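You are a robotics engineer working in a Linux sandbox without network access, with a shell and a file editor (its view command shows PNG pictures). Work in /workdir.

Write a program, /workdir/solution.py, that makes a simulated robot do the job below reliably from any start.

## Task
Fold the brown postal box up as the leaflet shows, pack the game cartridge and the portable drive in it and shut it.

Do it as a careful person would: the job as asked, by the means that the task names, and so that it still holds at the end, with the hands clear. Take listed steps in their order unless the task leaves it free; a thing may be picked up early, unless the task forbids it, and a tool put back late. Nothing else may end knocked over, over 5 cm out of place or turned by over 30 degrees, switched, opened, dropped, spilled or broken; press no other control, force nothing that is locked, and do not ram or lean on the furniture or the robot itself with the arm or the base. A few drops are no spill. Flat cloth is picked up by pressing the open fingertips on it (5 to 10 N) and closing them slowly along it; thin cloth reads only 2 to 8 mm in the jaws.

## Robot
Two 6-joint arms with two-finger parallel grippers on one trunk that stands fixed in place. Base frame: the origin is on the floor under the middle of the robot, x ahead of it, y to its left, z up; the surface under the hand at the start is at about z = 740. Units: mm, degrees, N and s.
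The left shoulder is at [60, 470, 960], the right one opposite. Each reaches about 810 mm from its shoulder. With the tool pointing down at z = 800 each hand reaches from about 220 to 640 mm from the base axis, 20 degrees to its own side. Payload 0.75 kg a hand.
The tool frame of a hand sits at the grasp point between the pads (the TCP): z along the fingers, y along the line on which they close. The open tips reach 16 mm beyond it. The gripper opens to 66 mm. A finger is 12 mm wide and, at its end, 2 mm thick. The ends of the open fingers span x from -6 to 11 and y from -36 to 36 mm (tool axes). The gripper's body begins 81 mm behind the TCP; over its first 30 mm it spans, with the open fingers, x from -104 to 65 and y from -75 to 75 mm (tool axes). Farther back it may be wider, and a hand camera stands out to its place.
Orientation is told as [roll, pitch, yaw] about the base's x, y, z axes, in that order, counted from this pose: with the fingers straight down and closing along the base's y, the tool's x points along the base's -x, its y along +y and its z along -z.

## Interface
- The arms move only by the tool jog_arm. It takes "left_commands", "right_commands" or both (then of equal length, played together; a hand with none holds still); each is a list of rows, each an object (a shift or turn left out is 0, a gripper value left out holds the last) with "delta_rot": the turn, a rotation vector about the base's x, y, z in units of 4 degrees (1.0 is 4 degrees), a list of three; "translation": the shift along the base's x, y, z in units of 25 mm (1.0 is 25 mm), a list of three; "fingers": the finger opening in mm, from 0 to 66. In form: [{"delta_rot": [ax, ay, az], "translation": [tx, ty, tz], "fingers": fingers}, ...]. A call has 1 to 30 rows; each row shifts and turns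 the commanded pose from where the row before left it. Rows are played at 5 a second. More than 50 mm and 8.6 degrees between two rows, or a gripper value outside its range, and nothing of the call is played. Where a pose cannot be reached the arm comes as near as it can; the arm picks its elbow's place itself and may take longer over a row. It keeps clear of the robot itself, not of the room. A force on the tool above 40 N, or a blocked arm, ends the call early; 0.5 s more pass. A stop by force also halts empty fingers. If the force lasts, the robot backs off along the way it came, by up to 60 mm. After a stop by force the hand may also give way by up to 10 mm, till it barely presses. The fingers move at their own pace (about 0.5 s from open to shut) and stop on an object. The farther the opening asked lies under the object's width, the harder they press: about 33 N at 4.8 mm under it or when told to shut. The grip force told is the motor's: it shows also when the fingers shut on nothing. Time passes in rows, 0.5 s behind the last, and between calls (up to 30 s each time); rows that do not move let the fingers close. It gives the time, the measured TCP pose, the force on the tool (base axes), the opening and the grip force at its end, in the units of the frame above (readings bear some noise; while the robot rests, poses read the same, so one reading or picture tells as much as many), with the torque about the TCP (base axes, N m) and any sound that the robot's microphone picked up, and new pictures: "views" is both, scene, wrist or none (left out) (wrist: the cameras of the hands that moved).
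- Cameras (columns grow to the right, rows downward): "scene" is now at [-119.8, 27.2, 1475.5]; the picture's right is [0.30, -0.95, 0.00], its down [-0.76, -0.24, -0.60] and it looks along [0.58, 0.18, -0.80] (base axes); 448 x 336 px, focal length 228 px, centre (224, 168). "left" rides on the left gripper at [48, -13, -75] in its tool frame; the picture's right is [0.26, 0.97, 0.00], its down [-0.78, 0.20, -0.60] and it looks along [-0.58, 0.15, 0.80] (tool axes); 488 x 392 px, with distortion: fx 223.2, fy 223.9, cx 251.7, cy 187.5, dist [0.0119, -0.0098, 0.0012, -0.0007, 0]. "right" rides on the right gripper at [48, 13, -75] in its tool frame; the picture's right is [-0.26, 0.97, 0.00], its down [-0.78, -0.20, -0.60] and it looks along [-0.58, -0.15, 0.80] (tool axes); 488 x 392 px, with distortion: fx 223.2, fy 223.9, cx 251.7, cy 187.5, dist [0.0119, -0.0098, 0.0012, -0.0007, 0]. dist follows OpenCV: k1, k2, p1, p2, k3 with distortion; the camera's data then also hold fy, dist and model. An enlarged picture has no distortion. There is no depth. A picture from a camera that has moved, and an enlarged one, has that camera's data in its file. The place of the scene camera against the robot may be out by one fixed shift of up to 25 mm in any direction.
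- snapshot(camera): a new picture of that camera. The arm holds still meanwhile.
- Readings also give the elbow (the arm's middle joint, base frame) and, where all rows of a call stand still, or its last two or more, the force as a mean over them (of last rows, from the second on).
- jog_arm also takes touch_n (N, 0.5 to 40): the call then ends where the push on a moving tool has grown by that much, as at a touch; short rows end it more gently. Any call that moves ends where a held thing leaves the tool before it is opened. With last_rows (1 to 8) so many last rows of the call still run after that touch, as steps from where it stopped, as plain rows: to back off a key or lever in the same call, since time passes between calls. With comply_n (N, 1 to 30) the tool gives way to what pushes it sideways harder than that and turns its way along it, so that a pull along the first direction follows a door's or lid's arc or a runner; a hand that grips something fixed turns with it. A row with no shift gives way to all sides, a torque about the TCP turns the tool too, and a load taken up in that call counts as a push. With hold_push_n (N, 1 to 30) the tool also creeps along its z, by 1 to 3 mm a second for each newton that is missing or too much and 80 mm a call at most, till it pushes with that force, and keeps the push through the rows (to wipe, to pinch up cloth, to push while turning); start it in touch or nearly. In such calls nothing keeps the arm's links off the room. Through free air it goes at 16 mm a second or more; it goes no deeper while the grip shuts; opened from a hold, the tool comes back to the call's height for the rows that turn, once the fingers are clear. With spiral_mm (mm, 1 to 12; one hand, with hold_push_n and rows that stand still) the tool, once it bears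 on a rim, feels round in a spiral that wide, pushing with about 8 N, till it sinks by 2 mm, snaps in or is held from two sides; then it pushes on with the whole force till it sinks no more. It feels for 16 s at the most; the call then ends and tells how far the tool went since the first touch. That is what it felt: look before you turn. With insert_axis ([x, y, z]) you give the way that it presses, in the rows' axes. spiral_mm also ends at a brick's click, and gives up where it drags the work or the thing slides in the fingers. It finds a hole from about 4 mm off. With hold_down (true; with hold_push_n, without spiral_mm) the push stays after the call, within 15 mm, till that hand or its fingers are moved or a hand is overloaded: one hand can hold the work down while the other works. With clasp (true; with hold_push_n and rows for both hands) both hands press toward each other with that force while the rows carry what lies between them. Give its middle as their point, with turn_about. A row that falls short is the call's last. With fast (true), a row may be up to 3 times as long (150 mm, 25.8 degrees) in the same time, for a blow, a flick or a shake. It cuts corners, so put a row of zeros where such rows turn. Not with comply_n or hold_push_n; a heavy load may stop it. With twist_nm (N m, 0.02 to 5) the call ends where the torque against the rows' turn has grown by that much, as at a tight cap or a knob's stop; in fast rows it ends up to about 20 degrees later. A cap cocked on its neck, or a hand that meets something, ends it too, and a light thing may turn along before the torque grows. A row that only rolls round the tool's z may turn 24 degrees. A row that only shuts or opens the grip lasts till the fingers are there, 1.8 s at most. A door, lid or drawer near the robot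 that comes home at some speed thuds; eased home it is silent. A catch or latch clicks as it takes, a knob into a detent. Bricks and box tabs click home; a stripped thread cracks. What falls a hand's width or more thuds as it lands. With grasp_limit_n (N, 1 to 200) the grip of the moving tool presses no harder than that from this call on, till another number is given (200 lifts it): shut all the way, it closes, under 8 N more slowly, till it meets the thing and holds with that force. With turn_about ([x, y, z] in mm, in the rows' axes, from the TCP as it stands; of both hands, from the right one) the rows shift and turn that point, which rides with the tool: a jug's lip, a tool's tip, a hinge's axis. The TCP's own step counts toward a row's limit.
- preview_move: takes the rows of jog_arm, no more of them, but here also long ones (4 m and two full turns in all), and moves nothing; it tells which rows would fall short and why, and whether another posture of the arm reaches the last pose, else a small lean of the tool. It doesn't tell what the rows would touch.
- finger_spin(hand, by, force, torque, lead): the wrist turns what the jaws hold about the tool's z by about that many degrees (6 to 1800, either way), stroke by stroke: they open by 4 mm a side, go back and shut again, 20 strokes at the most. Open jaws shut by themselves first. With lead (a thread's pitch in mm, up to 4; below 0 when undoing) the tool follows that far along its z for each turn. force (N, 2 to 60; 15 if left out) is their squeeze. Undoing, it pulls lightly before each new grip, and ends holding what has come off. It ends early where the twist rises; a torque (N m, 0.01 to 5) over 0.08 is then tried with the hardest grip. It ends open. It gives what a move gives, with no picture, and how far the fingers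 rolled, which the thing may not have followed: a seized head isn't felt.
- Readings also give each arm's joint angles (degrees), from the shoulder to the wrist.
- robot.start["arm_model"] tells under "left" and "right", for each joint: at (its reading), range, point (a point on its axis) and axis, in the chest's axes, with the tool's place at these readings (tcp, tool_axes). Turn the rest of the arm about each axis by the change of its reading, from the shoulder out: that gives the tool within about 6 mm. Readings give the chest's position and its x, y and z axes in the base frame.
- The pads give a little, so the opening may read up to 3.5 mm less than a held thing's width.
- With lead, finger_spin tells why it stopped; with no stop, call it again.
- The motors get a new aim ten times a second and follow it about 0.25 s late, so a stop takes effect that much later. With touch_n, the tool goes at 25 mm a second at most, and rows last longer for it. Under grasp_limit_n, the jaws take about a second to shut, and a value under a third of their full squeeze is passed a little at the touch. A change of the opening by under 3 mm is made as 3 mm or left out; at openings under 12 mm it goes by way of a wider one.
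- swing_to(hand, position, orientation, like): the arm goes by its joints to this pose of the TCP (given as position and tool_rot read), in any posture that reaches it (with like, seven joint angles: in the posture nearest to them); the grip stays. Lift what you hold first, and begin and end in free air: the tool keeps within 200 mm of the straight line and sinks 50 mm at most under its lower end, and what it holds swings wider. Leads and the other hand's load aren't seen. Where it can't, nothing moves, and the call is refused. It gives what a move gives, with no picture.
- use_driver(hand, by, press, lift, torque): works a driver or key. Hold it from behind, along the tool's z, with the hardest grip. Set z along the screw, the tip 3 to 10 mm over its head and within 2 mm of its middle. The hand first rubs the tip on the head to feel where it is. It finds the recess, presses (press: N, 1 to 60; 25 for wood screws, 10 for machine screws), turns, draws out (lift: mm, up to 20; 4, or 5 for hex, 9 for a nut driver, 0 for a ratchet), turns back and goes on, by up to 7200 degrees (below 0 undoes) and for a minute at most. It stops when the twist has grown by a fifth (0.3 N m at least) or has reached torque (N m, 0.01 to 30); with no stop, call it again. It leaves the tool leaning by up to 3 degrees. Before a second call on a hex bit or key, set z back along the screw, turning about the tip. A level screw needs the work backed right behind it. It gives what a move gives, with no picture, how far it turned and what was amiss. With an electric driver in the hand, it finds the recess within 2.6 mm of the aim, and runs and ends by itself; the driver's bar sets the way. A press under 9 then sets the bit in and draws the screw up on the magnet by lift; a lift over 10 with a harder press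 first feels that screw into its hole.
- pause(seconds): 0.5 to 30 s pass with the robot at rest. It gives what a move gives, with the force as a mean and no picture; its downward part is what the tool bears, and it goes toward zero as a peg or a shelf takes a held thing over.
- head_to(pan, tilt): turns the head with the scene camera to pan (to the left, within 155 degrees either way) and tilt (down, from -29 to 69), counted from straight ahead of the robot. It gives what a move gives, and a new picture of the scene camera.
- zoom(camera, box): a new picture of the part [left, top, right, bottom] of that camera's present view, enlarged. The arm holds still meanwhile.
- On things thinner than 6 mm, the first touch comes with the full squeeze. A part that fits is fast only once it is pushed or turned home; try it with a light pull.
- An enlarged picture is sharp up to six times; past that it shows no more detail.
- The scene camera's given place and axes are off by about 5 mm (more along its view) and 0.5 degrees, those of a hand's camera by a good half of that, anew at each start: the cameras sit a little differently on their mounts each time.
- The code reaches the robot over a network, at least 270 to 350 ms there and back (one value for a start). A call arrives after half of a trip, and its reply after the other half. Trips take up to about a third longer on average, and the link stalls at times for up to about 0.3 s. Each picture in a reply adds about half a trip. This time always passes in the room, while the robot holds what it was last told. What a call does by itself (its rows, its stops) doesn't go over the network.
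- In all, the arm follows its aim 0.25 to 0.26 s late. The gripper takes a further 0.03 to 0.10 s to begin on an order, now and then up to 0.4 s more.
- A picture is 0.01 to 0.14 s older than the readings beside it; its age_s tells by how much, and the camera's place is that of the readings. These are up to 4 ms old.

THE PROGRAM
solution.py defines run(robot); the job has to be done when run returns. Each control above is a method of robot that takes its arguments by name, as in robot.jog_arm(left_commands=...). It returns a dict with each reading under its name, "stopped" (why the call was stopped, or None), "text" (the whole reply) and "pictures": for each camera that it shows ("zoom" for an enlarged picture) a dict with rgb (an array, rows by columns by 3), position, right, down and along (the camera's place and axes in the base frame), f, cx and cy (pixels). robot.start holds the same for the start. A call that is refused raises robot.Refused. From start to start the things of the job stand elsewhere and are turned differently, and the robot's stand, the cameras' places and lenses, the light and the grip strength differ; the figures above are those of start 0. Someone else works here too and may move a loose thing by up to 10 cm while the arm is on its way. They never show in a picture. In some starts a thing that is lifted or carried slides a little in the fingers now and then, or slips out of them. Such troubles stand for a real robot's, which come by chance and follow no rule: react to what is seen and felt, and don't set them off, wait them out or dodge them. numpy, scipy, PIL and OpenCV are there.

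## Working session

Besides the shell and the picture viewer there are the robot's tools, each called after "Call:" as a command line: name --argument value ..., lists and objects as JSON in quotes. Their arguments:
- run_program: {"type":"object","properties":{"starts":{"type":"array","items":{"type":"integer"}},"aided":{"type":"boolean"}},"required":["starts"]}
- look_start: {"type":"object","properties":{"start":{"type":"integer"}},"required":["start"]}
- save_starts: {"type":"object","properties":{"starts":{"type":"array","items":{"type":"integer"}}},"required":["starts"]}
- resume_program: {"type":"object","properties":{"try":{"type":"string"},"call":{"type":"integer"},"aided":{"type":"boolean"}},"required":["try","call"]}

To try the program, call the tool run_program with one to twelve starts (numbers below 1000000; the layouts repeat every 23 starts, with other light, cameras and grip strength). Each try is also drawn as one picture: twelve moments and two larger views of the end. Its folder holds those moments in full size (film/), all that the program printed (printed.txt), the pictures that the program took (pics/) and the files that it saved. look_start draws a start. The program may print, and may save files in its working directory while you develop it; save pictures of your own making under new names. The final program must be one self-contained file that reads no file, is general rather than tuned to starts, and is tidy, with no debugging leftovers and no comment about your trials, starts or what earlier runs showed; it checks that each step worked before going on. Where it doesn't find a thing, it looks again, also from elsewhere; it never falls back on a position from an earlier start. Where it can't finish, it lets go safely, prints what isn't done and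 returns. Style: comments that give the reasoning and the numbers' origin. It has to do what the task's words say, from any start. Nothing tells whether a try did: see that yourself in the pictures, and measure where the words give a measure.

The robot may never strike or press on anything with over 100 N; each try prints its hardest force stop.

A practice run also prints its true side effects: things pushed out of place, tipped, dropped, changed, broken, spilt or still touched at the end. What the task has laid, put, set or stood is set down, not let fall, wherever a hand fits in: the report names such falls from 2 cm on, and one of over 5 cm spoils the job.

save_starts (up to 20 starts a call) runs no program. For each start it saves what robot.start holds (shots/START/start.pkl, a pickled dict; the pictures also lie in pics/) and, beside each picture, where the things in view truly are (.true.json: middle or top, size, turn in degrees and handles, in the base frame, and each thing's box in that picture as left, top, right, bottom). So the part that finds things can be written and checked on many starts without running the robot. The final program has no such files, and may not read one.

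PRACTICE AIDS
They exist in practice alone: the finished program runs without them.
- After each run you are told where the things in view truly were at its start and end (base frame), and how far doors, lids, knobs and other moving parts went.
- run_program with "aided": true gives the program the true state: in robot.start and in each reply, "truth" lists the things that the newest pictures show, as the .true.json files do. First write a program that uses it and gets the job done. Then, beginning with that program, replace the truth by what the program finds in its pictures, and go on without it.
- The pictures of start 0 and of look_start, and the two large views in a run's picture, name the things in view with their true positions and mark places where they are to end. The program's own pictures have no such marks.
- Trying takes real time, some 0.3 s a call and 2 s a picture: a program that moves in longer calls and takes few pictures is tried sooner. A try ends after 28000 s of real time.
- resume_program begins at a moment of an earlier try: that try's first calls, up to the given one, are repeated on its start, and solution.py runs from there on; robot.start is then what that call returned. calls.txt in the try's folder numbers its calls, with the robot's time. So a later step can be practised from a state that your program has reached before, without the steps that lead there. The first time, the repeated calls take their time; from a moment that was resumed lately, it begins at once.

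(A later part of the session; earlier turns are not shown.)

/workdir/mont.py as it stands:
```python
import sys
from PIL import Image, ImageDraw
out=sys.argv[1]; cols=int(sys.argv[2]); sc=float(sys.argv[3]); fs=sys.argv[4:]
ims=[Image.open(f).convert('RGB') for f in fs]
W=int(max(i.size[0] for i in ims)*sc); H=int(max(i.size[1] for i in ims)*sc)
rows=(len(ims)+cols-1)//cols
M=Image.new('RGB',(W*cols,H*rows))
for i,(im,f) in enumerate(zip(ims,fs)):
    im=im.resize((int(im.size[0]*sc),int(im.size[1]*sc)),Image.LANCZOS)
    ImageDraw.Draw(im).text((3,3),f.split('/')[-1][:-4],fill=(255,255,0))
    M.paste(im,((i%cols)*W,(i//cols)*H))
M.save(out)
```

```bash
cd /workdir; cat dev/vis.py dev/devtools.py; cat last.sh
```

```text
import numpy as np, cv2
from scipy.spatial.transform import Rotation as Rot
from scipy.ndimage import gaussian_filter1d

TABLE=740.0
HALF_T=1.5
def mirror(pts): return [(-x,y) for x,y in reversed(pts)]
def symmetric(pts): return list(pts)+mirror(pts)
SIDE=[(86.5,-60.7),(134.6,-60.7),(134.6,60.7),(86.5,60.7)]
FRONT_EAR=[(89.7,-60.7),(89.7,-119.2),(122.6,-119.2),(132.6,-99.0),(132.6,-60.7)]
BACK_EAR=[(132.5,60.7),(132.5,97.0),(122.5,117.0),(89.1,117.0),(89.1,60.7)]
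WING=[(82.1,117.8),(90.0,120.0),(97.9,125.4),(105.8,134.2),(113.7,146.4),(121.7,162.6),(121.7,208.4),(82.1,223.5)]
# name: parent, a point on the crease, its direction, outline (anticlockwise)
PANELS={
 'base':(None,(0,0),(1,0),symmetric([(86.5,-64),(86.5,64)])),
 'side-':('base',(-86.5,0),(0,1),mirror(SIDE)),
 'side+':('base',(86.5,0),(0,-1),SIDE),
 'front ear-':('side-',(0,-60.7),(-1,0),mirror(FRONT_EAR)),
 'front ear+':('side+',(0,-60.7),(-1,0),FRONT_EAR),
 'back ear-':('side-',(0,60.7),(1,0),mirror(BACK_EAR)),
 'back ear+':('side+',(0,60.7),(1,0),BACK_EAR),
 'front':('base',(0,-64),(-1,0),symmetric([(87.7,-112.1),(87.7,-64)])),
 'top':('front',(0,-112.1),(-1,0),symmetric([(83.8,-119.1),(83.8,-112.1)])),
 'inner':('top',(0,-119.1),(-1,0),symmetric([(29.7,-163.4),(31.8,-166.3),(63.1,-166.3),(65.2,-163.4),(81.1,-163.4),(83.8,-119.1)])),
 'back':('base',(0,64),(1,0),symmetric([(86.3,64),(86.3,112.1)])),
 'lid':('back',(0,112.1),(1,0),symmetric([(82.1,112.1),(82.1,230.2)])),
 'wing-':('lid',(-82.1,0),(0,1),mirror(WING)),
 'wing+':('lid',(82.1,0),(0,-1),WING),
 'flap':('lid',(0,230.2),(1,0),symmetric([(77.2,230.2),(65.3,269.4)])),
}
SLOT=[(29.4,-57.9),(29.4,-54.0),(65.4,-54.0),(65.4,-57.9)]
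NAMES=list(PANELS); IDX={n:i for i,n in enumerate(NAMES)}
PARENT=[IDX.get(PANELS[n][0],-1) for n in NAMES]
PIVOT=np.array([(*PANELS[n][1],0) for n in NAMES],float)
AXIS=np.array([(*PANELS[n][2],0) for n in NAMES],float)
def _moved_by():
    m=np.zeros((len(NAMES),len(NAMES)),bool)
    for k in range(1,len(NAMES)):
        m[k]=m[PARENT[k]]; m[k,k]=True
    return m
MOVED_BY=_moved_by()
RES=4; X0,Y0=-150,-180
def _raster():
    lab=np.full((470*RES,300*RES),255,np.uint8)
    def fill(poly,v): cv2.fillPoly(lab,[np.round((np.array(poly)-(X0,Y0))*RES*8-4).astype(np.int32)],v,shift=3)
    for k,n in enumerate(NAMES): fill(PANELS[n][3],k)
    fill(SLOT,255); fill(mirror(SLOT),255)
    return lab
LABEL=_raster()
GAP=[cv2.distanceTransform((LABEL!=k).astype(np.uint8),cv2.DIST_L2,3)[::2,::2]/RES for k in range(len(NAMES))]
def lookup(img,xy,res):
    i=((xy[...,1]-Y0)*res).astype(int).clip(0,img.shape[0]-1); j=((xy[...,0]-X0)*res).astype(int).clip(0,img.shape[1]-1)
    return img[i,j]
def _samples(step=3.0):
    out=[]
    polys=[(k,PANELS[n][3]) for k,n in enumerate(NAMES)]+[(0,SLOT),(0,mirror(SLOT))]
    e=0
    for k,poly in polys:
        for a,b in zip(poly,poly[1:]+poly[:1]):
            a,b=np.array(a,float),np.array(b,float); L=np.linalg.norm(b-a); t=(b-a)/L; n=np.array([t[1],-t[0]])
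            cnt=max(1,int(round(L/step)))
            for s in (np.arange(cnt)+.5)/cnt:
                p=a+s*(b-a); nb=lookup(LABEL,p+0.7*n,RES)
                out.append((k,-1 if nb==255 else nb,*p,0,*t,0,*n,0,e))
            e+=1
    o=np.array(out,float)
    return o[:,0].astype(int),o[:,1].astype(int),o[:,2:5],o[:,5:8],o[:,8:11],o[:,11].astype(int)
S_PANEL,S_NEXT,S_POINT,S_TANGENT,S_OUT,S_EDGE=_samples()

def rotv(v): return Rot.from_rotvec(v,degrees=True).as_matrix()
def unit(v): return np.asarray(v,float)/np.linalg.norm(v,axis=-1,keepdims=True)

class Box:
    def __init__(s,x,y,yaw):
        s.p=np.array([x,y,TABLE+HALF_T]); s.R=rotv([0,0,yaw]); s.q=np.zeros(len(NAMES))
    def copy(s):
        b=Box(0,0,0); b.p,b.R,b.q=s.p.copy(),s.R.copy(),s.q.copy(); return b
    def __getitem__(s,n): return s.q[IDX[n]]
    def __setitem__(s,n,v): s.q[IDX[n]]=v
    @property
    def yaw(s): return np.degrees(np.arctan2(s.R[1,0],s.R[0,0]))
    def frames(s):
        Rs=np.empty((len(NAMES),3,3)); ps=np.empty((len(NAMES),3)); Rs[0],ps[0]=s.R,s.p
        turns=rotv(AXIS*s.q[:,None])
        for k in range(1,len(NAMES)):
            j=PARENT[k]; Rs[k]=Rs[j]@turns[k]; ps[k]=ps[j]+(Rs[j]-Rs[k])@PIVOT[k]
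        return Rs,ps
    def at(s,name,pt):
        Rs,ps=s.frames(); k=IDX[name]; return np.asarray(pt,float)@Rs[k].T+ps[k]

class View:
    def __init__(s,pic):
        s.rgb=np.asarray(pic['rgb'],np.float32); s.p=np.array(pic['position'],float)
        u,_,vt=np.linalg.svd(np.c_[pic['right'],pic['down'],pic['along']]); s.R=u@vt
        s.f=np.array([pic['f'],pic.get('fy',pic['f'])]); s.c=np.array([pic['cx'],pic['cy']]); s.dist=np.array(pic.get('dist',np.zeros(5)),float)
        s.size=np.array(s.rgb.shape[1::-1]); s.hidden=np.zeros(s.rgb.shape[:2],np.uint8)
        s.grey=s.rgb.mean(-1)
        r,b=s.rgb[...,0],s.rgb[...,2]; ratio=(r+1)/(b+1); plain=(s.grey>70)&(ratio<1.25)&(ratio>0.8)
        s.cast=np.median(ratio[plain]) if plain.sum()>500 else 1.0
        s.brown=r-s.cast*b
    def depth(s,P): return (P-s.p)@s.R[:,2]
    def project(s,P):
        d=(np.asarray(P,float)-s.p)@s.R; z=np.maximum(d[...,2],1e-3); x,y=(d[...,0]/z).clip(-50,50),(d[...,1]/z).clip(-50,50)
        k1,k2,p1,p2,_=s.dist; r2=np.minimum(x*x+y*y,2.5); g=1+k1*r2+k2*r2*r2
        return np.stack([x*g+2*p1*x*y+p2*(r2+2*x*x),y*g+p1*(r2+2*y*y)+2*p2*x*y],-1)*s.f+s.c
    def rays(s,uv):
        K=np.array([[s.f[0],0,s.c[0]],[0,s.f[1],s.c[1]],[0,0,1]])
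        xy=cv2.undistortPoints(np.asarray(uv,float).reshape(-1,1,2),K,s.dist)[:,0]
        return np.c_[xy,np.ones(len(xy))]@s.R.T
    def on_plane(s,uv,z):
        d=s.rays(uv); return s.p+d*((z-s.p[2])/d[:,2])[:,None]
    def sample(s,img,uv,mode=cv2.INTER_LINEAR):
        uv=(np.asarray(uv)-0.5).astype(np.float32)
        if uv.ndim==2: return cv2.remap(img,uv[:,None,0],uv[:,None,1],mode,borderMode=cv2.BORDER_REPLICATE)[:,0]
        return cv2.remap(img,uv[...,0],uv[...,1],mode,borderMode=cv2.BORDER_REPLICATE)
    def open_at(s,uv,rim=2):
        inside=((uv>rim)&(uv<s.size-rim)).all(-1)
        return inside&(s.sample(s.hidden,uv.clip(0,s.size),cv2.INTER_NEAREST)==0)
    def hide(s,pts,grow=3):
        pts=pts[s.depth(pts)>3]
        if len(pts)<3: return
        hull=cv2.convexHull(s.project(pts).clip(-4000,4000).astype(np.int32))
        cv2.fillConvexPoly(s.hidden,hull,1); cv2.polylines(s.hidden,[hull],True,1,2*grow+1)
    def gradient(s,P,n):
        """How far an image point moves along n for a shift of P."""
        d=(P-s.p)@s.R; z=d[:,2]; m=n*s.f
        return np.c_[m[:,0]/z,m[:,1]/z,-(m[:,0]*d[:,0]+m[:,1]*d[:,1])/z**2]@s.R.T

def finger_points(side,opening):
    rows=[(16,-1.5,8,0,2.8),(-20,-14,16.2,3.1,15.5),(-38,-20,22,4.7,22),(-52,-28,31,6,26),(-64,-26,29,7,26),(-85,-18,22,7,26)]
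    return np.array([(x,side*(opening/2+y),z) for z,x0,x1,y0,y1 in rows for x in (x0,x1) for y in (y0,y1)],float)
def hide_fingers(view,p,R,opening,grow=3):
    for side in (-1,1):
        f=finger_points(side,opening)@R.T+p
        view.hide(f[:12],grow); view.hide(f[8:],grow+6)

def cast(view,Rs,ps,P,own):
    """For rays through P: is another panel in front of it, is one behind it."""
    front=np.zeros(len(P),bool); behind=np.zeros(len(P),bool); L=np.linalg.norm(P-view.p,axis=1)
    for k in range(len(NAMES)):
        o=Rs[k].T@(view.p-ps[k]); d=(P-view.p)@Rs[k]; dz=np.where(abs(d[:,2])<1e-6,1e-6,d[:,2])
        for z in (HALF_T,-HALF_T):
            t=((z-o[2])/dz).clip(-1,20); gap=lookup(GAP[k],o[:2]+t[:,None]*d[:,:2],RES/2)
            hit=(gap<0.5)&(t>0)&(own!=k)
            front|=hit&((t-1)*L<-2.0); behind|=hit&((t-1)*L>=-2.0)&(z*o[2]>0)
    return front,behind

def edges(view,box,use=None):
    Rs,ps=box.frames(); R=Rs[S_PANEL]
    eye=np.einsum('kji,kj->ki',Rs,view.p-ps); face=np.sign(eye[:,2]); sf=face[S_PANEL]
    local=S_POINT+np.outer(sf*HALF_T,[0,0,1])
    sight=unit(eye[S_PANEL]-local)
    crease=S_NEXT>=0; turned=crease&(face[S_NEXT]!=sf)
    # at a crease the outline is the rounded back of the fold
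    T=S_TANGENT; side=unit(np.cross(T,sight)+1e-9); side*=np.sign((side*S_OUT).sum(1))[:,None]
    local=np.where(turned[:,None],S_POINT+HALF_T*side,local)
    P=np.einsum('nij,nj->ni',R,local)+ps[S_PANEL]; Tw=np.einsum('nij,nj->ni',R,T); Ow=np.einsum('nij,nj->ni',R,side)
    uv=view.project(P); ok=(view.depth(P)>15)&(abs(sight[:,2])>0.1)&(~crease|turned&(sf<0))
    if use is not None: ok&=use[S_PANEL]
    ok&=view.open_at(uv)
    i=np.flatnonzero(ok)
    front,behind=cast(view,Rs,ps,P[i]+1.0*Ow[i],S_PANEL[i])
    front|=cast(view,Rs,ps,P[i]-1.5*Ow[i],S_PANEL[i])[0]
    i,behind=i[~front],behind[~front]
    t=view.project(P[i]+0.5*Tw[i])-uv[i]; n=unit(np.c_[t[:,1],-t[:,0]]+1e-9)
    n*=np.sign(((view.project(P[i]+0.5*Ow[i])-uv[i])*n).sum(1))[:,None]
    cut_seen=((sight[i]*S_OUT[i]).sum(1)>0.15)&~crease[i]
    return dict(i=i,local=local[i],P=P[i],uv=uv[i],n=n,faint=behind&~cut_seen,weight=(np.linalg.norm(t,axis=1)*6/4).clip(0.1,1))

def find_edges(view,e,radius,keep=3):
    s=np.arange(-radius-3,radius+3.1,0.5); X=e['uv'][:,None]+s[None,:,None]*e['n'][:,None]
    c=view.sample(view.brown,X); g=view.sample(view.grey,X)
    inner=np.roll(gaussian_filter1d(c,3,axis=1),5,axis=1); inner_g=np.roll(gaussian_filter1d(g,3,axis=1),5,axis=1)
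    is_card=(inner/(inner_g+5)-0.12).clip(0,0.1)*10
    fall=-gaussian_filter1d(c,2,axis=1,order=1)*5/(np.maximum(inner,0)+6)
    step=abs(gaussian_filter1d(g,2,axis=1,order=1))*5/(inner_g+15)*3
    score=np.where(e['faint'][:,None],step,fall)*is_card
    a,b,d=score[:,:-2],score[:,1:-1],score[:,2:]
    peak=(b>a)&(b>=d)&(b>0.2)&(abs(s[1:-1])<=radius)&view.open_at(X[:,1:-1])
    where=s[1:-1]+0.25*(a-d)/np.minimum(a-2*b+d,-1e-6)
    value=np.where(peak,np.minimum(b,0.6)/0.6,0)
    best=np.argsort(-value*(1-0.5*abs(where)/radius),axis=1)[:,:keep]
    return np.take_along_axis(where,best,1),np.take_along_axis(value,best,1)

def jacobian(view,box,e,frames):
    Rs,ps=frames; k=S_PANEL[e['i']]; P=np.einsum('nij,nj->ni',Rs[k],e['local'])+ps[k]
    g=view.gradient(P,e['n']); rad=np.pi/180
    axes=np.einsum('kij,kj->ki',Rs,AXIS); pivots=np.einsum('kij,kj->ki',Rs,PIVOT)+ps
    Jq=(np.cross(axes[None],P[:,None]-pivots[None])*g[:,None]).sum(-1)*MOVED_BY[k]*rad
    Jbox=np.c_[g,np.cross(P-box.p,g)*rad]
    Jcam=-np.c_[g,np.cross(P-view.anchor,g)*rad]
    return P,np.c_[Jbox,Jq],Jcam

def fit(views,box,box_sd,q_sd,cam_sd,radii=(20,10,5,3),use=None):
    """views share one camera correction (shift, turn about views[0].anchor)."""
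    box=box.copy(); nq=len(NAMES); sd=np.r_[box_sd,q_sd,cam_sd].clip(1e-3,None); x=np.zeros(len(sd)); H=np.diag(1/sd**2)
    for radius in radii:
        found=[]
        for v in views:
            e=edges(v,box,use)
            if len(e['i']): found.append((v,e,*find_edges(v,e,radius)))
        if not found: return box,dict(n=0,good=0,share=0,sd=sd,x=x,found=[])
        for width in radius*np.array([0.7,0.55,0.42,0.33,0.25,0.2]):
            H=np.diag(1/sd**2); g=-x/sd**2; frames=box.frames(); res=[]
            for v,e,where,value in found:
                P,Jb,Jc=jacobian(v,box,e,frames); J=np.c_[Jb,Jc]
                r=where-((v.project(P)-e['uv'])*e['n']).sum(1)[:,None]
                like=value/(1+(r/width)**2)**2; tot=like.sum(1)
                rr=(like*r).sum(1)/(tot+1e-9); w=np.minimum(tot,1)*e['weight']/(2.5*width)**2
                H+=J.T@(J*w[:,None]); g+=J.T@(w*rr); res.append(((abs(r)<1.5)&(value>0)).any(1))
            dx=np.linalg.solve(H,g); x+=dx
            box.p+=dx[:3]; box.R=rotv(dx[3:6])@box.R; box.q+=dx[6:6+nq]
            turn=rotv(dx[-3:])
            for v in views:
                v.p=v.anchor+dx[-6:-3]+turn@(v.p-v.anchor); v.R=turn@v.R; v.anchor=v.anchor+dx[-6:-3]
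    good=np.concatenate(res); clear=np.concatenate([~f[1]['faint'] for f in found]); panel=np.concatenate([S_PANEL[f[1]['i']] for f in found])
    return box,dict(n=len(good),good=good.sum(),share=good[clear].mean() if clear.any() else 0,sd=np.sqrt(np.diag(np.linalg.inv(H))),x=x,found=found,
                    per_panel=(np.bincount(panel,good,nq),np.bincount(panel,minlength=nq)))

MOUNT_AT=np.array([48.2,12.77,-74.5])
def nominal_mount(hand):
    sg=-1 if hand=='left' else 1
    along=unit([-0.5768,-0.1527*sg,0.8025]); right=np.array([-0.2558*sg,0.9667,0]); right=unit(right-along*(right@along))
    return MOUNT_AT*[1,sg,1],np.c_[right,np.cross(along,right),along]
def calibrate_mount(hand,pic,opening):
    v=View(pic); v.p,v.R=nominal_mount(hand); P=[];T=[];I=[]
    for side in (-1,1):
        at=lambda x,y,z:np.array([x,side*(opening/2+y),z])
        near,far,outer=at(8,-0.12,16),at(-1.53,-0.12,16),at(8,2.7,16)
        for a,b,ts in ((near,far,np.linspace(.2,.8,7)),(far,at(-23.89,5.73,-50),np.linspace(.04,.85,24)),(outer,at(16.17,15.51,-20),np.linspace(.04,.8,20))):
            P+=[a+t*(b-a) for t in ts]; T+=[unit(b-a)]*len(ts); I+=[at(2,8,-5)]*len(ts)
    P,T,I=np.array(P),np.array(T),np.array(I); sd=np.array([2.5,2.5,2.5,.3,.3,.3]); x=np.zeros(6)
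    for radius in (22,14,8,4,2.5,2):
        uv=v.project(P); t=v.project(P+T)-uv; n=unit(np.c_[t[:,1],-t[:,0]]); n*=np.sign(((uv-v.project(I))*n).sum(1))[:,None]
        s=np.arange(-radius-3,radius+3.1,0.5); prof=v.sample(v.grey,uv[:,None]+s[None,:,None]*n[:,None])
        d=gaussian_filter1d(prof,1.6,axis=1,order=1)*(abs(s)<=radius+0.5); k=d.argmax(1).clip(1,len(s)-2); i=np.arange(len(k))
        a,b,c=d[i,k-1],d[i,k],d[i,k+1]; off=s[k]+0.25*(a-c)/np.minimum(a-2*b+c,-1e-6); ok=(b>3)&(abs(off)<radius)
        for _ in range(5):
            r=off-((v.project(P)-uv)*n).sum(1); g=v.gradient(P,n); J=-np.c_[g,np.cross(P-v.p,g)*np.pi/180]
            w=ok/(1+(r/max(0.5,radius/4))**2)/0.25
            dx=np.linalg.solve(J.T@(J*w[:,None])+np.diag(1/sd**2),J.T@(w*r)-x/sd**2); x+=dx; v.p=v.p+dx[:3]; v.R=rotv(dx[3:])@v.R
    return v.p,v.R,(ok&(abs(r)<0.7)).mean(),x
import pickle,base64,zlib,time
np.set_printoptions(suppress=True,precision=1,linewidth=200)
RIG=None; REC=[]; _LOG=open('log.txt','w')
def _fmt(a): return '%.2f'%a if isinstance(a,(float,np.floating)) else str(a)
def log(*a): print('[%d]'%(RIG.calls if RIG else 0),*[_fmt(x) for x in a],file=_LOG,flush=True)
def say(*a): log(*a); print('[%d]'%(RIG.calls if RIG else 0),*[_fmt(x) for x in a])
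def angles(box): return ' '.join('%s=%.0f'%(n.replace(' ','_'),a) for n,a in zip(NAMES,box.q) if abs(a)>0.5)
def truth(r=None):
    r=r or RIG.lastpic; T=r.get('truth') or []
    if isinstance(T,dict): T=T.get('things',[])
    return ' '.join(('%s=%.1f'%(t['name'][17:].replace(' ','_'),t['now']) if 'now' in t else 'box=%s,%.0f,tilt%s'%([int(c) for c in t['centre']],t['yaw'],t.get('tilt'))) for t in T if t['name'].startswith('brown') and (abs(t.get('now',0))>0.6 or t['name']=='brown postal box'))
def show(tag,v,box,info):
    cv2.imwrite('v%03d_%s.png'%(RIG.calls,tag),draw(v,box,1)[...,::-1])
    log('see',tag,info['n'],info['share'],box.p[:2],box.yaw,angles(box),'cam',info['x'][-6:],'| T',truth())
class Spy:
    def __init__(s,robot): s._r=robot; s.start=robot.start; s.Refused=robot.Refused
    def __getattr__(s,n):
        f=getattr(s._r,n)
        def g(**k):
            r=f(**k)
            if RIG and 'left_position' in r:
                REC.append((n,k,{a:b for a,b in r.items() if a not in('pictures','truth','text')},{h:RIG.hands[h].cmd for h in RIG.hands})); pickle.dump(REC,open('rec.pkl','wb'))
            if r.get('pictures') and RIG: RIG.lastpic={'truth':r.get('truth')}
            for a in r:
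                if 'sound' in a or 'hear' in a or 'micro' in a: log('SOUND',a,r[a])
            return r
        return g
def checkpoint(name,**extra):
    d={k:v for k,v in RIG.__dict__.items() if k not in('robot','last','info')}
    enc=lambda o:('H',o.__dict__) if isinstance(o,Hand) else ('B',o.__dict__) if isinstance(o,Box) else o
    d={k:enc(v) for k,v in d.items() if k!='hands'}
    pickle.dump((d,{k:enc(v) for k,v in extra.items()}),open('ck_%s.pkl'%name,'wb')); log('CHECKPOINT',name,RIG.calls)
def restore(rig,blob):
    d,extra=pickle.loads(zlib.decompress(base64.b64decode(blob)))
    def dec(o):
        if isinstance(o,tuple) and len(o)==2 and isinstance(o[0],str) and o[0] in 'HB' and isinstance(o[1],dict):
            x=object.__new__(Hand if o[0]=='H' else Box); x.__dict__.update(o[1]); return x
        return o
    rig.__dict__.update({k:dec(v) for k,v in d.items()}); rig.hands={'left':rig.left,'right':rig.right}
    return {k:dec(v) for k,v in extra.items()}
def rep(h,box,tag=''):
    p,R=h.pose; loc=lambda P:box.R.T@(P-[*box.p[:2],TABLE])
    log(tag,h.name,'tip-',loc(h.tip(-1)),'tip+',loc(h.tip(1)),'z',(box.R.T@R[:,2]).round(2).tolist(),'err',p-h.pose_at(h.goal)[0],'F',h.force,'g',h.opening,h.squeeze)
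def spy(P,half=50,tag='',cam='right'):
    if getattr(RIG,'spyview',None) is None or RIG.spyview[0]!=cam:
        pic=RIG.call('snapshot',camera=cam)['pictures'][cam]; v=View(pic); RIG.spyview=(cam,v.p,v.R,v.f,v.c,v.size)
    _,p,R,f,c,size=RIG.spyview; d=(np.array(P,float)-p)@R; u,w=np.clip(d[:2]/d[2]*f+c,[half,half*.8],size-[half,half*.8])
    r=RIG.call('zoom',camera=cam,box=[int(u-half),int(w-half*.8),int(u+half),int(w+half*.8)])
    im=r['pictures']['zoom']['rgb']; cv2.imwrite('z%03d_%s.png'%(RIG.calls,tag),(255*(np.array(im)/255)**0.7).astype(np.uint8)[::-1,::-1,::-1]); log('spy',tag,truth())
TN={'left side':'side-','right side':'side+','left front ear':'front ear-','right front ear':'front ear+','left back ear':'back ear-','right back ear':'back ear+','front wall':'front','wall top':'top','inner wall':'inner','back wall':'back','lid':'lid','left lid wing':'wing-','right lid wing':'wing+','lid flap':'flap'}
def true_box(box,cam='left'):
    if cam: RIG.call('snapshot',camera=cam)
    T=RIG.lastpic['truth']; T=T.get('things',[]) if isinstance(T,dict) else T; box=box.copy()
    for t in T:
        if t['name']=='brown postal box': box.p[:2]=t['centre'][:2]; box.R=rotv([0,0,t['yaw']])
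        elif t['name'][17:] in TN and 'now' in t: box[TN[t['name'][17:]]]=t['now']
    return box
def see(rig,box,free,tag,sd=2,radii=(14,8,4,3)):
    hand=rig.left; r=rig.call('snapshot',camera='left'); t=true_box(box,None)
    pickle.dump(dict(pic=r['pictures']['left'],hand=dict(hand.__dict__),prior=box.__dict__,true=t.__dict__,free=free),open('s%03d_%s.pkl'%(rig.calls,tag),'wb'))
    v=rig.wrist_view(hand,r); new,info=fit([v],t,[sd,sd,0,0,0,sd/3],np.zeros(len(NAMES)),(1,1,1,.4,.4,.4),radii)
    hand.local+=info['x'][-6:]; show(tag,v,new,info); return new
def brief(*names):
    T=RIG.lastpic['truth'] or []; T=T.get('things',[]) if isinstance(T,dict) else T; out=''
    for t in T:
        if t['name']=='brown postal box': out+='(%d,%d,%d,%d,t%d) '%(*t['centre'],t['yaw'],t['tilt'])
        elif 'now' in t and TN.get(t['name'][17:]) in names: out+='%s=%.1f '%(TN[t['name'][17:]],t['now'])
    return out
WATCH=[]
def tips(c,tag):
    L=RIG.left; p,R=L.pose; f=lambda v:'%.1f,%.1f'%tuple(v)
    log('  ',tag,'A',f(c.local(L.tip(-c.flip))),'B',f(c.local(L.tip(c.flip))),'ln %.1f'%np.degrees(np.arcsin(c.flip*R[2,1])),'F %.0f,%.0f'%(L.force@c.u,L.force[2]),'g %.1f %.1f'%(L.opening,L.squeeze),brief(c.name,*WATCH) if RIG.last.get('pictures') else '')
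def truth(r=None):
    T=RIG.lastpic['truth'] or []; T=T.get('things',[]) if isinstance(T,dict) else T
    return brief(*[TN[t['name'][17:]] for t in T if 'now' in t and t['name'][17:] in TN and abs(t['now'])>2])
def show(tag,v,box,info):
    cv2.imwrite('v%03d_%s.png'%(RIG.calls,tag),draw(v,box,1)[...,::-1])
    log('see',tag,info['n'],info['share'],box.p[:2],'%.1f'%box.yaw,'| T',truth())
def mini(rig,box,name,along,length,reach,flip,tilt,S,inward=1,N=14,level=-2.3):
    L=rig.left; c=Crease(box,name,along,length,flip,tilt); g0=length+reach+3; u0=-reach
    rig.swing(L,*c.pose(u0,27,level,g0),grip=g0,grasp_limit_n=200); box=see(rig,box,{name:5},'above'); c=c.at(box)
    for z in (17,9): rig.line(L,*c.pose(u0,z,level,g0),step=4)
    rig.follow(L,[c.pose(u0,z,level,g0,f,0,0.35) for z,f in ((5,0),(FLOOR,0),(FLOOR,3),(FLOOR,N/2),(FLOOR,N))],learn=False)
    u0=c.local(L.tip(-c.flip))[0]; span=length-u0
    rig.follow(L,[c.pose(u0,FLOOR,level,span,N,0,0.3)]*3,[span-8]*3,learn=False,grasp_limit_n=S); gs=[L.opening]; b0=c.local(L.tip(c.flip))
    a0=level
    for a in (4,10,16,22):
        leans=np.linspace(a0,a,5)[1:]; a0=a
        rig.follow(L,[c.pose(u0,FLOOR,x,span-(x/17)**2,N,inward,np.interp(x,[level,level+1.5],[0.3,0])) for x in leans],[span-12]*4,learn=False); gs.append(L.opening)
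        if L.opening<span-8: break
    log('MINI',name,'flip',flip,'tilt',tilt,'S',S,'in',inward,'B',b0,np.array(gs),'HELD' if L.opening>span-8 else 'lost')
    if L.opening>span-8:
        rig.follow(L,[c.pose(u0,FLOOR,x,span,N,inward) for x in np.linspace(a0,level,7)[1:]],learn=False); a0=level
    rig.follow(L,[c.pose(u0,z,x,L.opening) for z,x in ((6,a0),(15,a0*.7),(27,a0*.3),(35,0))],[None,None,66,66],learn=False,grasp_limit_n=200)
    return box
def closeup(P,half=36,tag=''):
    L=RIG.left; p,R=L.pose; d=(np.array(P,float)-p-R@L.mount[0])@(R@L.mount[1]); u,w=d[:2]/d[2]*223.5+(251.7,187.5)
    r=RIG.call('zoom',camera='left',box=[int(u-half),int(w-half*.8),int(u+half),int(w+half*.8)])
    im=r['pictures']['zoom']['rgb']; cv2.imwrite('z%03d_%s.png'%(RIG.calls,tag),(255*(np.array(im)/255)**0.6).astype(np.uint8)[:,:,::-1])
def mini(rig,box,name,along,length,reach,flip,tilt,S,S2=None,inward=1,N=14,level=-2.3,steps=(4,10,16,22),n=4,share=0.3,N2=None):
    L=rig.left; c=Crease(box,name,along,length,flip,tilt); g0=min(66,length+reach+3); u0=-reach
    if hand_ease(c,u0)<0: log('MINI',name,flip,tilt,'out of reach'); return box
    rig.swing(L,*c.pose(u0,27,level,g0),grip=g0,grasp_limit_n=200); box=see(rig,box,{name:5},'above'); c=c.at(box)
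    for z in (17,9): rig.line(L,*c.pose(u0,z,level,g0),step=4)
    rig.follow(L,[c.pose(u0,z,level,g0,f,0,share) for z,f in ((5,0),(FLOOR,0),(FLOOR,3),(FLOOR,N/2),(FLOOR,N))],learn=False); F0=L.force.copy()
    u0=c.local(L.tip(-c.flip))[0]; span=length-u0
    rig.follow(L,[c.pose(u0,FLOOR,level,span,N,0,share)]*3,[span-8]*3,learn=False,grasp_limit_n=S); gs=[L.opening]; b0=np.r_[c.local(L.tip(-c.flip)),c.local(L.tip(c.flip))]; fs=[F0@c.u,L.force@c.u]; zs=[F0[2],L.force[2]]; sq=[L.squeeze]
    a0=level; lost=False
    for a in steps:
        leans=np.linspace(a0,a,n+1)[1:]; a0=a
        rig.follow(L,[c.pose(u0,FLOOR,x,span-(x/17)**2,N2 or N,inward,np.interp(x,[level,level+1.5],[share,0])) for x in leans],[span-12]*n,learn=False,grasp_limit_n=S2 or S); gs.append(L.opening); fs.append(L.force@c.u); zs.append(L.force[2]); sq.append(L.squeeze)
        if L.opening<span-8: lost=True; break
    log('MINI',name,'lv',level,'fl',flip,'tilt',tilt,'S',S,S2,'in',inward,'N',N,N2,'A %.1f'%u0,'B',b0,'g',np.array(gs),'Fu',np.array(fs).round(),'Fz',np.array(zs).round(),'sq',np.array(sq),'lost' if lost else 'HELD')
    if not lost:
        rig.follow(L,[c.pose(u0,FLOOR,x,span,N,inward) for x in np.linspace(a0,level,7)[1:]],learn=False); a0=level
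    rig.follow(L,[c.pose(u0,z,x,L.opening) for z,x in ((6,a0),(15,a0*.7),(27,a0*.3),(35,0))],[None,None,66,66],learn=False,grasp_limit_n=200)
    return box
def hand_ease(c,u0): return RIG.left.ease([c.pose(u0,FLOOR,a,60) for a in (-3,10,22)])
def begin(robot):
    global RIG
    robot=Spy(robot); RIG=rig=Rig(robot); rig.lastpic={'truth':robot.start.get('truth')}
    if CK: return rig,restore(rig,CK)
    box=true_box(Box(0,0,0),None)
    rig.swing(rig.right,[350,-300,1050],DOWN); o=np.r_[box.p[:2]-[403,299],0]*0.7
    rig.calibrate(rig.left,box,[(np.array(p)+o,from_rpy(r)) for p,r in (([400,300,900],[0,0,0]),([360,330,860],[0,0,-90]),([330,300,820],[0,25,80]),([480,300,820],[20,-15,80]))],False)
    checkpoint('cal',box=box); return rig,dict(box=box)
def trial(rig,box,name='side+',along=0,length=48.1,reach=12.5,flip=1,tilt=0,S=8,N=14,inward=1,yaw=0,yaw0=0,side=0,level=-2.3,top=18,step=2):
    L=rig.left; c=Crease(box,name,along,length,flip,tilt); g0=min(66,length+reach+3); u0=-reach
    def P(u,z,a,g,f=None,i=0,sh=0,w=0):
        p,R,*push=c.pose(u,z,a,g,f,i,sh); foot=c.o+c.u*u; T=rotv([0,0,w+yaw0])
        if push: push=[push[0]+c.a*side*(w!=0 or i!=0),push[1]]
        return (foot+T@(p-foot),T@R,*push)
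    rig.swing(L,*P(u0,27,level,g0),grip=g0,grasp_limit_n=200); box=see(rig,box,{name:5},'above'); c=c.at(box); t0=box[name]
    for z in (17,9): rig.line(L,*P(u0,z,level,g0),step=4)
    rig.follow(L,[P(u0,z,level,g0,f,0,0.3) for z,f in ((5,0),(FLOOR,0),(FLOOR,3),(FLOOR,7),(FLOOR,14))],learn=False)
    u0=c.local(L.tip(-c.flip))[0]; span=length-u0
    rig.follow(L,[P(u0,FLOOR,level,span,14,0,0.3)]*3,[span-8]*3,learn=False,grasp_limit_n=8); b0=c.local(L.tip(c.flip))[0]; u0=c.local(L.tip(-c.flip))[0]; span=L.opening
    rig.follow(L,[P(u0,FLOOR,level,span,(N+14)/2,0,0.3),P(u0,FLOOR,level,span,N,0,0.3)],[span-12]*2,learn=False,grasp_limit_n=S); out=[]
    for a in np.arange(0,top+1,step):
        rig.follow(L,[P(u0,FLOOR,a,span-(a/17)**2,N,inward,0,yaw)],[span-12],learn=False); lost=L.opening<span-7
        A,B=L.tip(-c.flip),L.tip(c.flip); tw=np.degrees((B-A)@c.a/L.opening); last=(out or [''])[-1]
        out.append('g%.1f tw%.1f A%.1f,%.1f F%.0f,%.0f,%.0f'%(L.opening,tw,c.local(A)[0],(A-c.o)@c.a,L.force@c.u,L.force@c.a,L.force[2]))
        if lost: break
    log('T t0 %.0f B %.1f'%(t0,b0),'LOST' if lost else 'HELD',a,'|',out[0],'|',last,'|',out[-1])
    if not lost: rig.follow(L,[P(u0,FLOOR,x,span,N,inward) for x in np.linspace(a,level,7)[1:]],learn=False); a=level
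    rig.follow(L,[P(u0,FLOOR,a,g,12) for g in np.linspace(L.opening,66,5)],np.linspace(L.opening,66,5),learn=False,grasp_limit_n=200)
    rig.follow(L,[P(u0,z,x,66) for z,x in ((6,a),(15,a*.7),(27,a*.3),(35,0))],learn=False)
    if not lost:
        rig.follow(L,[P(u0+30,z,0,30,f) for z,f in ((35,0),(20,0),(10,0),(3,0),(3,8),(3,8),(3,8),(3,8),(3,8),(3,8),(3,8),(3,8),(3,0),(10,0),(30,0))],[30]*15,learn=False)
    return box
#!/bin/bash
# usage: last.sh [cols] [scale] [glob]
D=$(ls -dt runs/*/ | head -1); echo $D; cat $D/log.txt | cut -c1-${W:-260}
python3 mont.py pics/a.png ${1:-4} ${2:-1} $D/${3:-v*.png}
```

View /workdir/start0/pics/000_scene.png

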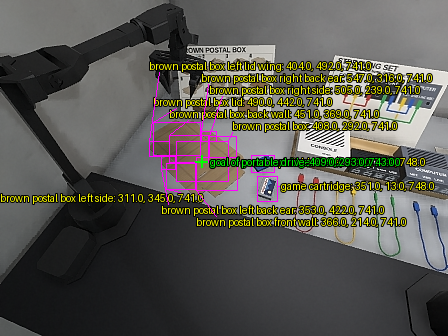

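```bash
cd /workdir; cat runs/045_start0/log.txt | cut -c1-200 | tail -90; ls runs/045_start0 | head -80; cat shots/0/pics/000_scene.true.json | head -c 5000; ls -la --time-style=full-iso runs/040_start*/log.txt runs/040_start*/rec.pkl
```

```text
[9] side- flip 1 tilt -22 ease 9.50
[14] see above 201 0.99 [407.5 292.9] -28.9 | T (408,292,741,-29,t0) 
[18]    close A -10.3,4.3 B 51.7,2.0 ln -2.1 F 10,28 g 62.1 5.1 
[19]    lift A -9.3,4.7 B 36.5,11.8 ln 8.9 F 2,11 g 46.4 1.3 
[20]    open A -12.2,5.0 B 52.8,15.7 ln 9.4 F -7,4 g 65.9 0.1 (407,292,741,-29,t0) side-=0.4 
[22] see prised 193 0.99 [406.3 292.2] -29.1 | T (407,292,741,-29,t0) 
[24] see above 198 0.98 [406.5 292.8] -29.0 | T (407,292,741,-29,t0) 
[28]    close A -10.1,4.8 B 52.3,2.6 ln -2.1 F 9,28 g 62.4 5.3 
[29]    lift A -10.9,5.1 B 47.8,14.9 ln 9.5 F 9,18 g 59.5 2.5 
[31]    lift A -9.6,5.7 B 32.5,19.9 ln 18.7 F 3,11 g 44.5 0.1 
[32]    open A -10.8,5.7 B 50.4,27.5 ln 19.6 F -6,7 g 65.0 0.1 (404,293,741,-29,t0) side-=1.2 
[34] see prised 196 1.00 [403.9 293.4] -29.0 | T (404,293,741,-29,t0) 
[36] see above 199 0.99 [403.3 293.4] -29.1 | T (404,293,741,-29,t0) 
[40]    close A -9.6,5.0 B 53.0,2.8 ln -2.0 F 8,28 g 62.7 6.1 
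[41]    lift A -10.3,5.3 B 47.1,15.1 ln 9.7 F 7,18 g 58.2 3.4 
[43]    lift A -11.3,5.5 B 42.7,24.6 ln 19.5 F 9,20 g 57.3 2.1 
[45]    lift A -12.1,5.9 B 35.3,34.5 ln 31.1 F 11,24 g 55.4 5.5 
[46]    lift A -13.5,6.0 B 24.8,42.7 ln 43.7 F 12,27 g 53.1 4.6 
[48]    open A -13.4,6.0 B 32.9,50.7 ln 43.9 F -7,11 g 64.3 0.1 (402,293,741,-29,t0) side-=29.9 
[50] see prised 183 0.99 [401.7 293.4] -29.0 | T (402,293,741,-29,t0) side-=29.9 
[51]    down A -20.2,33.1 B 45.7,33.0 ln -0.0 F 7,4 g 65.9 0.2 
[52]    down A -20.0,9.7 B 45.9,9.7 ln 0.0 F 6,4 g 65.9 0.0 
[53]    press A -20.3,5.1 B 45.3,4.7 ln -0.3 F 3,16 g 65.6 0.0 
[55]    lean A -23.2,6.2 B 4.0,32.4 ln 43.9 F 11,24 g 37.8 0.1 (402,293,741,-29,t0) side-=101.0 
[56]    shut A -29.3,6.2 B -13.4,21.0 ln 42.9 F 3,20 g 21.8 0.0 (401,293,741,-29,t0) side-=128.0 
[57]    shut A -26.3,6.3 B -16.0,16.2 ln 43.9 F 10,28 g 14.4 5.8 (401,293,741,-29,t0) side-=138.7 
[59]    open A -26.5,6.1 B 20.3,50.7 ln 43.6 F -6,11 g 64.6 0.0 (402,293,741,-28,t0) side-=83.7 
[61] see folded 130 0.91 [398.8 294.9] -29.3 | T (400,294,741,-29,t0) side-=83.6 
[61] side+ flip -1 tilt -22 ease 7.00
[66] see above 167 0.96 [401.4 293.4] -29.0 | T (400,294,741,-29,t0) side-=83.6 
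[70]    close A -12.6,3.7 B 49.1,1.7 ln -1.9 F 11,14 g 61.8 8.4 
[71]    lift A -12.7,4.1 B 33.5,11.8 ln 9.4 F 5,16 g 47.0 0.0 
[72]    open A -15.3,4.3 B 49.2,15.8 ln 10.1 F -11,14 g 65.6 0.0 (401,298,741,-29,t0) side+=1.4 
[74] see prised 204 0.97 [401.8 295.9] -29.2 | T (401,297,741,-29,t0) side-=83.4 
[76] see above 172 0.95 [401.4 296.5] -29.1 | T (401,297,741,-29,t0) side-=83.4 
[80]    close A -10.9,4.6 B 50.4,2.7 ln -1.8 F 11,14 g 61.4 8.9 
[81]    lift A -11.5,4.8 B 35.1,12.6 ln 9.5 F 4,18 g 47.4 0.1 
[82]    open A -13.8,5.0 B 51.1,16.3 ln 9.8 F -9,16 g 65.9 0.8 (403,300,741,-29,t0) side+=0.8 
[84] see prised 206 0.96 [403.1 299.6] -29.4 | T (403,300,741,-29,t0) side-=83.2 
[86] see above 172 0.95 [402.7 299.3] -29.3 | T (403,300,741,-29,t0) side-=83.2 
[90]    close A -12.7,4.6 B 49.0,2.4 ln -2.0 F 10,13 g 61.8 5.5 
[91]    lift A -13.9,4.5 B 33.0,12.3 ln 9.4 F 5,18 g 47.7 0.1 
[92]    open A -16.7,5.2 B 48.2,16.3 ln 9.7 F -9,15 g 65.9 0.1 (403,305,741,-30,t0) side+=0.6 
[94] see prised 205 0.97 [403.8 303.4] -30.1 | T (403,304,741,-30,t0) side-=83.1 
[96] see above 169 0.94 [403.1 303.8] -30.1 | T (403,304,741,-30,t0) side-=83.1 
[100]    close A -13.2,4.4 B 49.1,2.5 ln -1.7 F 11,13 g 62.4 8.6 
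[101]    lift A -13.3,4.6 B 35.4,13.0 ln 9.7 F 7,16 g 49.6 0.1 
[102]    open A -16.0,4.7 B 48.9,15.9 ln 9.8 F -9,14 g 65.9 0.1 (402,306,741,-30,t0) side+=1.4 
[104] see prised 203 0.97 [402.3 304.8] -29.8 | T (402,305,741,-30,t0) side-=83.0 
[106] see above 170 0.95 [402.3 304.9] -29.9 | T (402,305,741,-30,t0) side-=83.0 
[110]    close A -11.9,4.4 B 48.8,2.4 ln -1.9 F 10,14 g 60.8 9.2 
[111]    lift A -12.0,4.4 B 34.2,12.2 ln 9.5 F 4,17 g 47.0 0.1 
[112]    open A -14.4,4.8 B 50.4,16.3 ln 10.1 F -10,12 g 65.9 0.1 (403,309,741,-30,t0) side+=1.4 
[114] see prised 204 0.97 [403.4 308.2] -30.0 | T (403,308,741,-30,t0) side-=83.0 
[115]    down A -14.3,10.1 B 51.6,10.5 ln 0.4 F 3,4 g 65.9 0.0 
[116]    down A -15.1,9.4 B 50.8,9.2 ln -0.2 F -12,3 g 65.9 0.0 
[117]    press A -14.7,4.6 B 51.2,4.7 ln 0.1 F 0,16 g 65.9 0.0 
[119]    lean A -18.0,3.9 B 9.4,30.8 ln 44.3 F 6,11 g 38.4 0.0 (404,309,741,-30,t0) side+=0.8 
[120]    shut A -17.7,5.1 B -1.9,20.5 ln 44.1 F 4,15 g 22.1 0.2 (404,308,741,-30,t0) side+=0.8 
[121]    shut A -18.5,4.1 B -10.9,11.5 ln 44.4 F 6,12 g 10.6 0.1 (405,308,741,-30,t0) side+=0.8 
[123]    open A -20.7,5.1 B 26.3,50.8 ln 44.2 F -2,3 g 65.6 0.0 (404,308,741,-30,t0) side+=0.8 
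[125] see folded 236 0.97 [404.3 307.5] -29.7 | T (404,308,741,-30,t0) side-=82.9 
[125] CHECKPOINT sides 125
[126] front ear- flip 1 8.00
[128] see ear 164 0.90 [404.1 308.5] -29.8 | T (404,308,741,-30,t0) side-=82.9 
[131] pinch 1.90 (404,308,741,-30,t0) side-=82.8 
[132] turn 2.20 (400,323,742,-21,t0) front ear-=64.5 side-=82.7 
[133] turn 2.20 (398,328,743,-16,t1) front ear-=134.0 side-=83.3 
[137] see eared 181 0.91 [397.8 331. ] -16.8 | T (398,331,741,-17,t0) front ear-=79.2 side-=82.8 
[138] back ear- flip -1 5.66
[140] see ear 146 0.88 [395.7 330.1] -17.0 | T (398,331,741,-17,t0) side-=82.8 front ear-=79.2 
[143] pinch 1.90 (397,331,741,-17,t0) side-=82.2 front ear-=79.2 
[144] turn 2.20 (380,319,742,-28,t1) back ear-=61.9 side-=83.0 front ear-=79.2 
[145] turn 2.20 (378,316,743,-30,t1) back ear-=134.4 side-=84.1 front ear-=79.2 
[149] see eared 225 0.87 [377.  315.4] -29.1 | T (376,316,742,-29,t0) back ear-=79.8 side-=83.4 front ear-=79.2 
[150] back ear+ flip 1 -99
ck_sides.pkl
log.txt
pics
printed.txt
rec.pkl
s014_above.pkl
s022_prised.pkl
s024_above.pkl
s034_prised.pkl
s036_above.pkl
s050_prised.pkl
s061_folded.pkl
s066_above.pkl
s074_prised.pkl
s076_above.pkl
s084_prised.pkl
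s086_above.pkl
s094_prised.pkl
s096_above.pkl
s104_prised.pkl
s106_above.pkl
s114_prised.pkl
s125_folded.pkl
s128_ear.pkl
s137_eared.pkl
s140_ear.pkl
s149_eared.pkl
solution.py
v014_above.png
v022_prised.png
v024_above.png
v034_prised.png
v036_above.png
v050_prised.png
v061_folded.png
v066_above.png
v074_prised.png
v076_above.png
v084_prised.png
v086_above.png
v094_prised.png
v096_above.png
v104_prised.png
v106_above.png
v114_prised.png
v125_folded.png
v128_ear.png
v137_eared.png
v140_ear.png
v149_eared.png
{"time_s": 0.0, "things": [{"name": "brown postal box", "centre": [408.0, 292.0, 741.0], "size": [173.0, 128.0, 3.0], "yaw": -29.0, "tilt": 0, "foot_top_z": [740.0, 743.0], "box": [176, 141, 228, 181]}, {"name": "game cartridge", "centre": [351.0, 13.0, 748.0], "size": [86.0, 54.0, 16.0], "yaw": 175.0, "tilt": 0, "foot_top_z": [740.0, 756.0], "box": [257, 176, 277, 201]}, {"name": "brown postal box inside", "top": [409.0, 293.0, 743.0], "size": [146.0, 91.0], "yaw": -29.0}, {"name": "portable drive", "centre": [458.0, 53.0, 748.0], "size": [80.0, 50.0, 16.0], "yaw": 136.0, "tilt": 0, "foot_top_z": [740.0, 756.0], "box": [251, 155, 274, 172]}, {"name": "new stick module", "centre": [439.0, -820.0, 775.0], "size": [24.0, 24.0, 35.0], "yaw": -89.0, "tilt": 0, "foot_top_z": [758.0, 793.0]}, {"name": "gamepad faceplate", "centre": [445.0, -840.0, 776.0], "size": [128.0, 56.0, 11.0], "yaw": -90.0, "tilt": 0, "foot_top_z": [770.0, 781.0]}, {"name": "brown postal box back wall", "centre": [451.0, 369.0, 741.0], "moves": "turns", "axis": [0.88, -0.48, 0.0], "pivot": [439.0, 348.0, 741.0], "now": -0.0, "shut_open": [90.0, 0.0], "box": [169, 135, 208, 162]}, {"name": "brown postal box left side", "centre": [311.0, 345.0, 741.0], "moves": "turns", "axis": [0.48, 0.88, 0.0], "pivot":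 [332.0, 333.0, 741.0], "now": -0.0, "shut_open": [90.0, 0.0], "box": [166, 163, 195, 189]}, {"name": "modular gamepad shell", "centre": [428.0, -840.0, 761.0], "size": [160.0, 103.0, 41.0], "yaw": -90.0, "tilt": 0, "foot_top_z": [740.0, 781.0]}, {"name": "brown postal box left back ear", "centre": [353.0, 422.0, 741.0], "handles": [[372.0, 435.0, 741.0]], "moves": "turns", "axis": [0.88, -0.48, 0.0], "pivot": [340.0, 398.0, 741.0], "now": 0.0, "shut_open": [90.0, 0.0], "box": [161, 156, 175, 169]}, {"name": "right stick module", "centre": [439.0, -860.0, 775.0], "size": [24.0, 24.0, 35.0], "yaw": -91.0, "tilt": 0, "foot_top_z": [758.0, 793.0]}, {"name": "brown postal box front wall", "centre": [366.0, 214.0, 741.0], "moves": "turns", "axis": [-0.88, 0.48, 0.0], "pivot": [378.0, 235.0, 741.0], "now": -0.0, "shut_open": [90.0, 0.0], "box": [196, 157, 237, 190]}, {"name": "brown postal box lid", "centre": [490.0, 442.0, 741.0], "moves": "turns", "axis": [0.88, -0.48, 0.0], "pivot": [462.0, 390.0, 741.0], "now": -0.0, "shut_open": [90.0, 0.0], "box": [153, 122, 200, 155]}, {"name": "brown postal box right side", "centre": [505.0, 239.0, 741.0], "moves": "turns", "axis": [-0.48, -0.88, 0.0], "pivot": [484.0, 250.0, 741.0], "now": -0.0, "shut_open": [90.0, 0.0], "box": [209, 136, 236, 157]}, {"name": "brown postal box right back ear", "centre": [547.0, 316.0, 741.0], "handles": [[553.0, 336.0, 741.0]], "moves": "turns", "axis": [0.88, -0.48, 0.0], "pivot": [535.0, 292.0, 741.0], "now": 0.0, "shut_open": [90.0, 0.0], "box": [201, 131, 216, 141]}, {"name": "brown postal box left lid wing", "centre": [404.0, 492.0, 741.0], "handles": [[397.0, 509.0, 741.0]], "moves": "turns", "axis": [0.48, 0.88, 0.0], "pivot": [418.0, 481.0, 741.0], "now": 0.0, "shut_open": [90.0, 0.0], "box":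 [149, 141, 169, 156]}]}-rw-r--r-- 1 agent agent   2371 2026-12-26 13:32:10.133122480 +0000 runs/040_start0/log.txt
-rw-r--r-- 1 agent agent 117888 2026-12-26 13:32:12.224655471 +0000 runs/040_start0/rec.pkl
-rw-r--r-- 1 agent agent   2314 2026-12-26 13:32:10.748528938 +0000 runs/040_start13/log.txt
-rw-r--r-- 1 agent agent 120790 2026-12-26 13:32:17.280528645 +0000 runs/040_start13/rec.pkl
-rw-r--r-- 1 agent agent   2081 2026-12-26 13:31:36.076530495 +0000 runs/040_start21/log.txt
-rw-r--r-- 1 agent agent 101452 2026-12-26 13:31:44.609710385 +0000 runs/040_start21/rec.pkl
```

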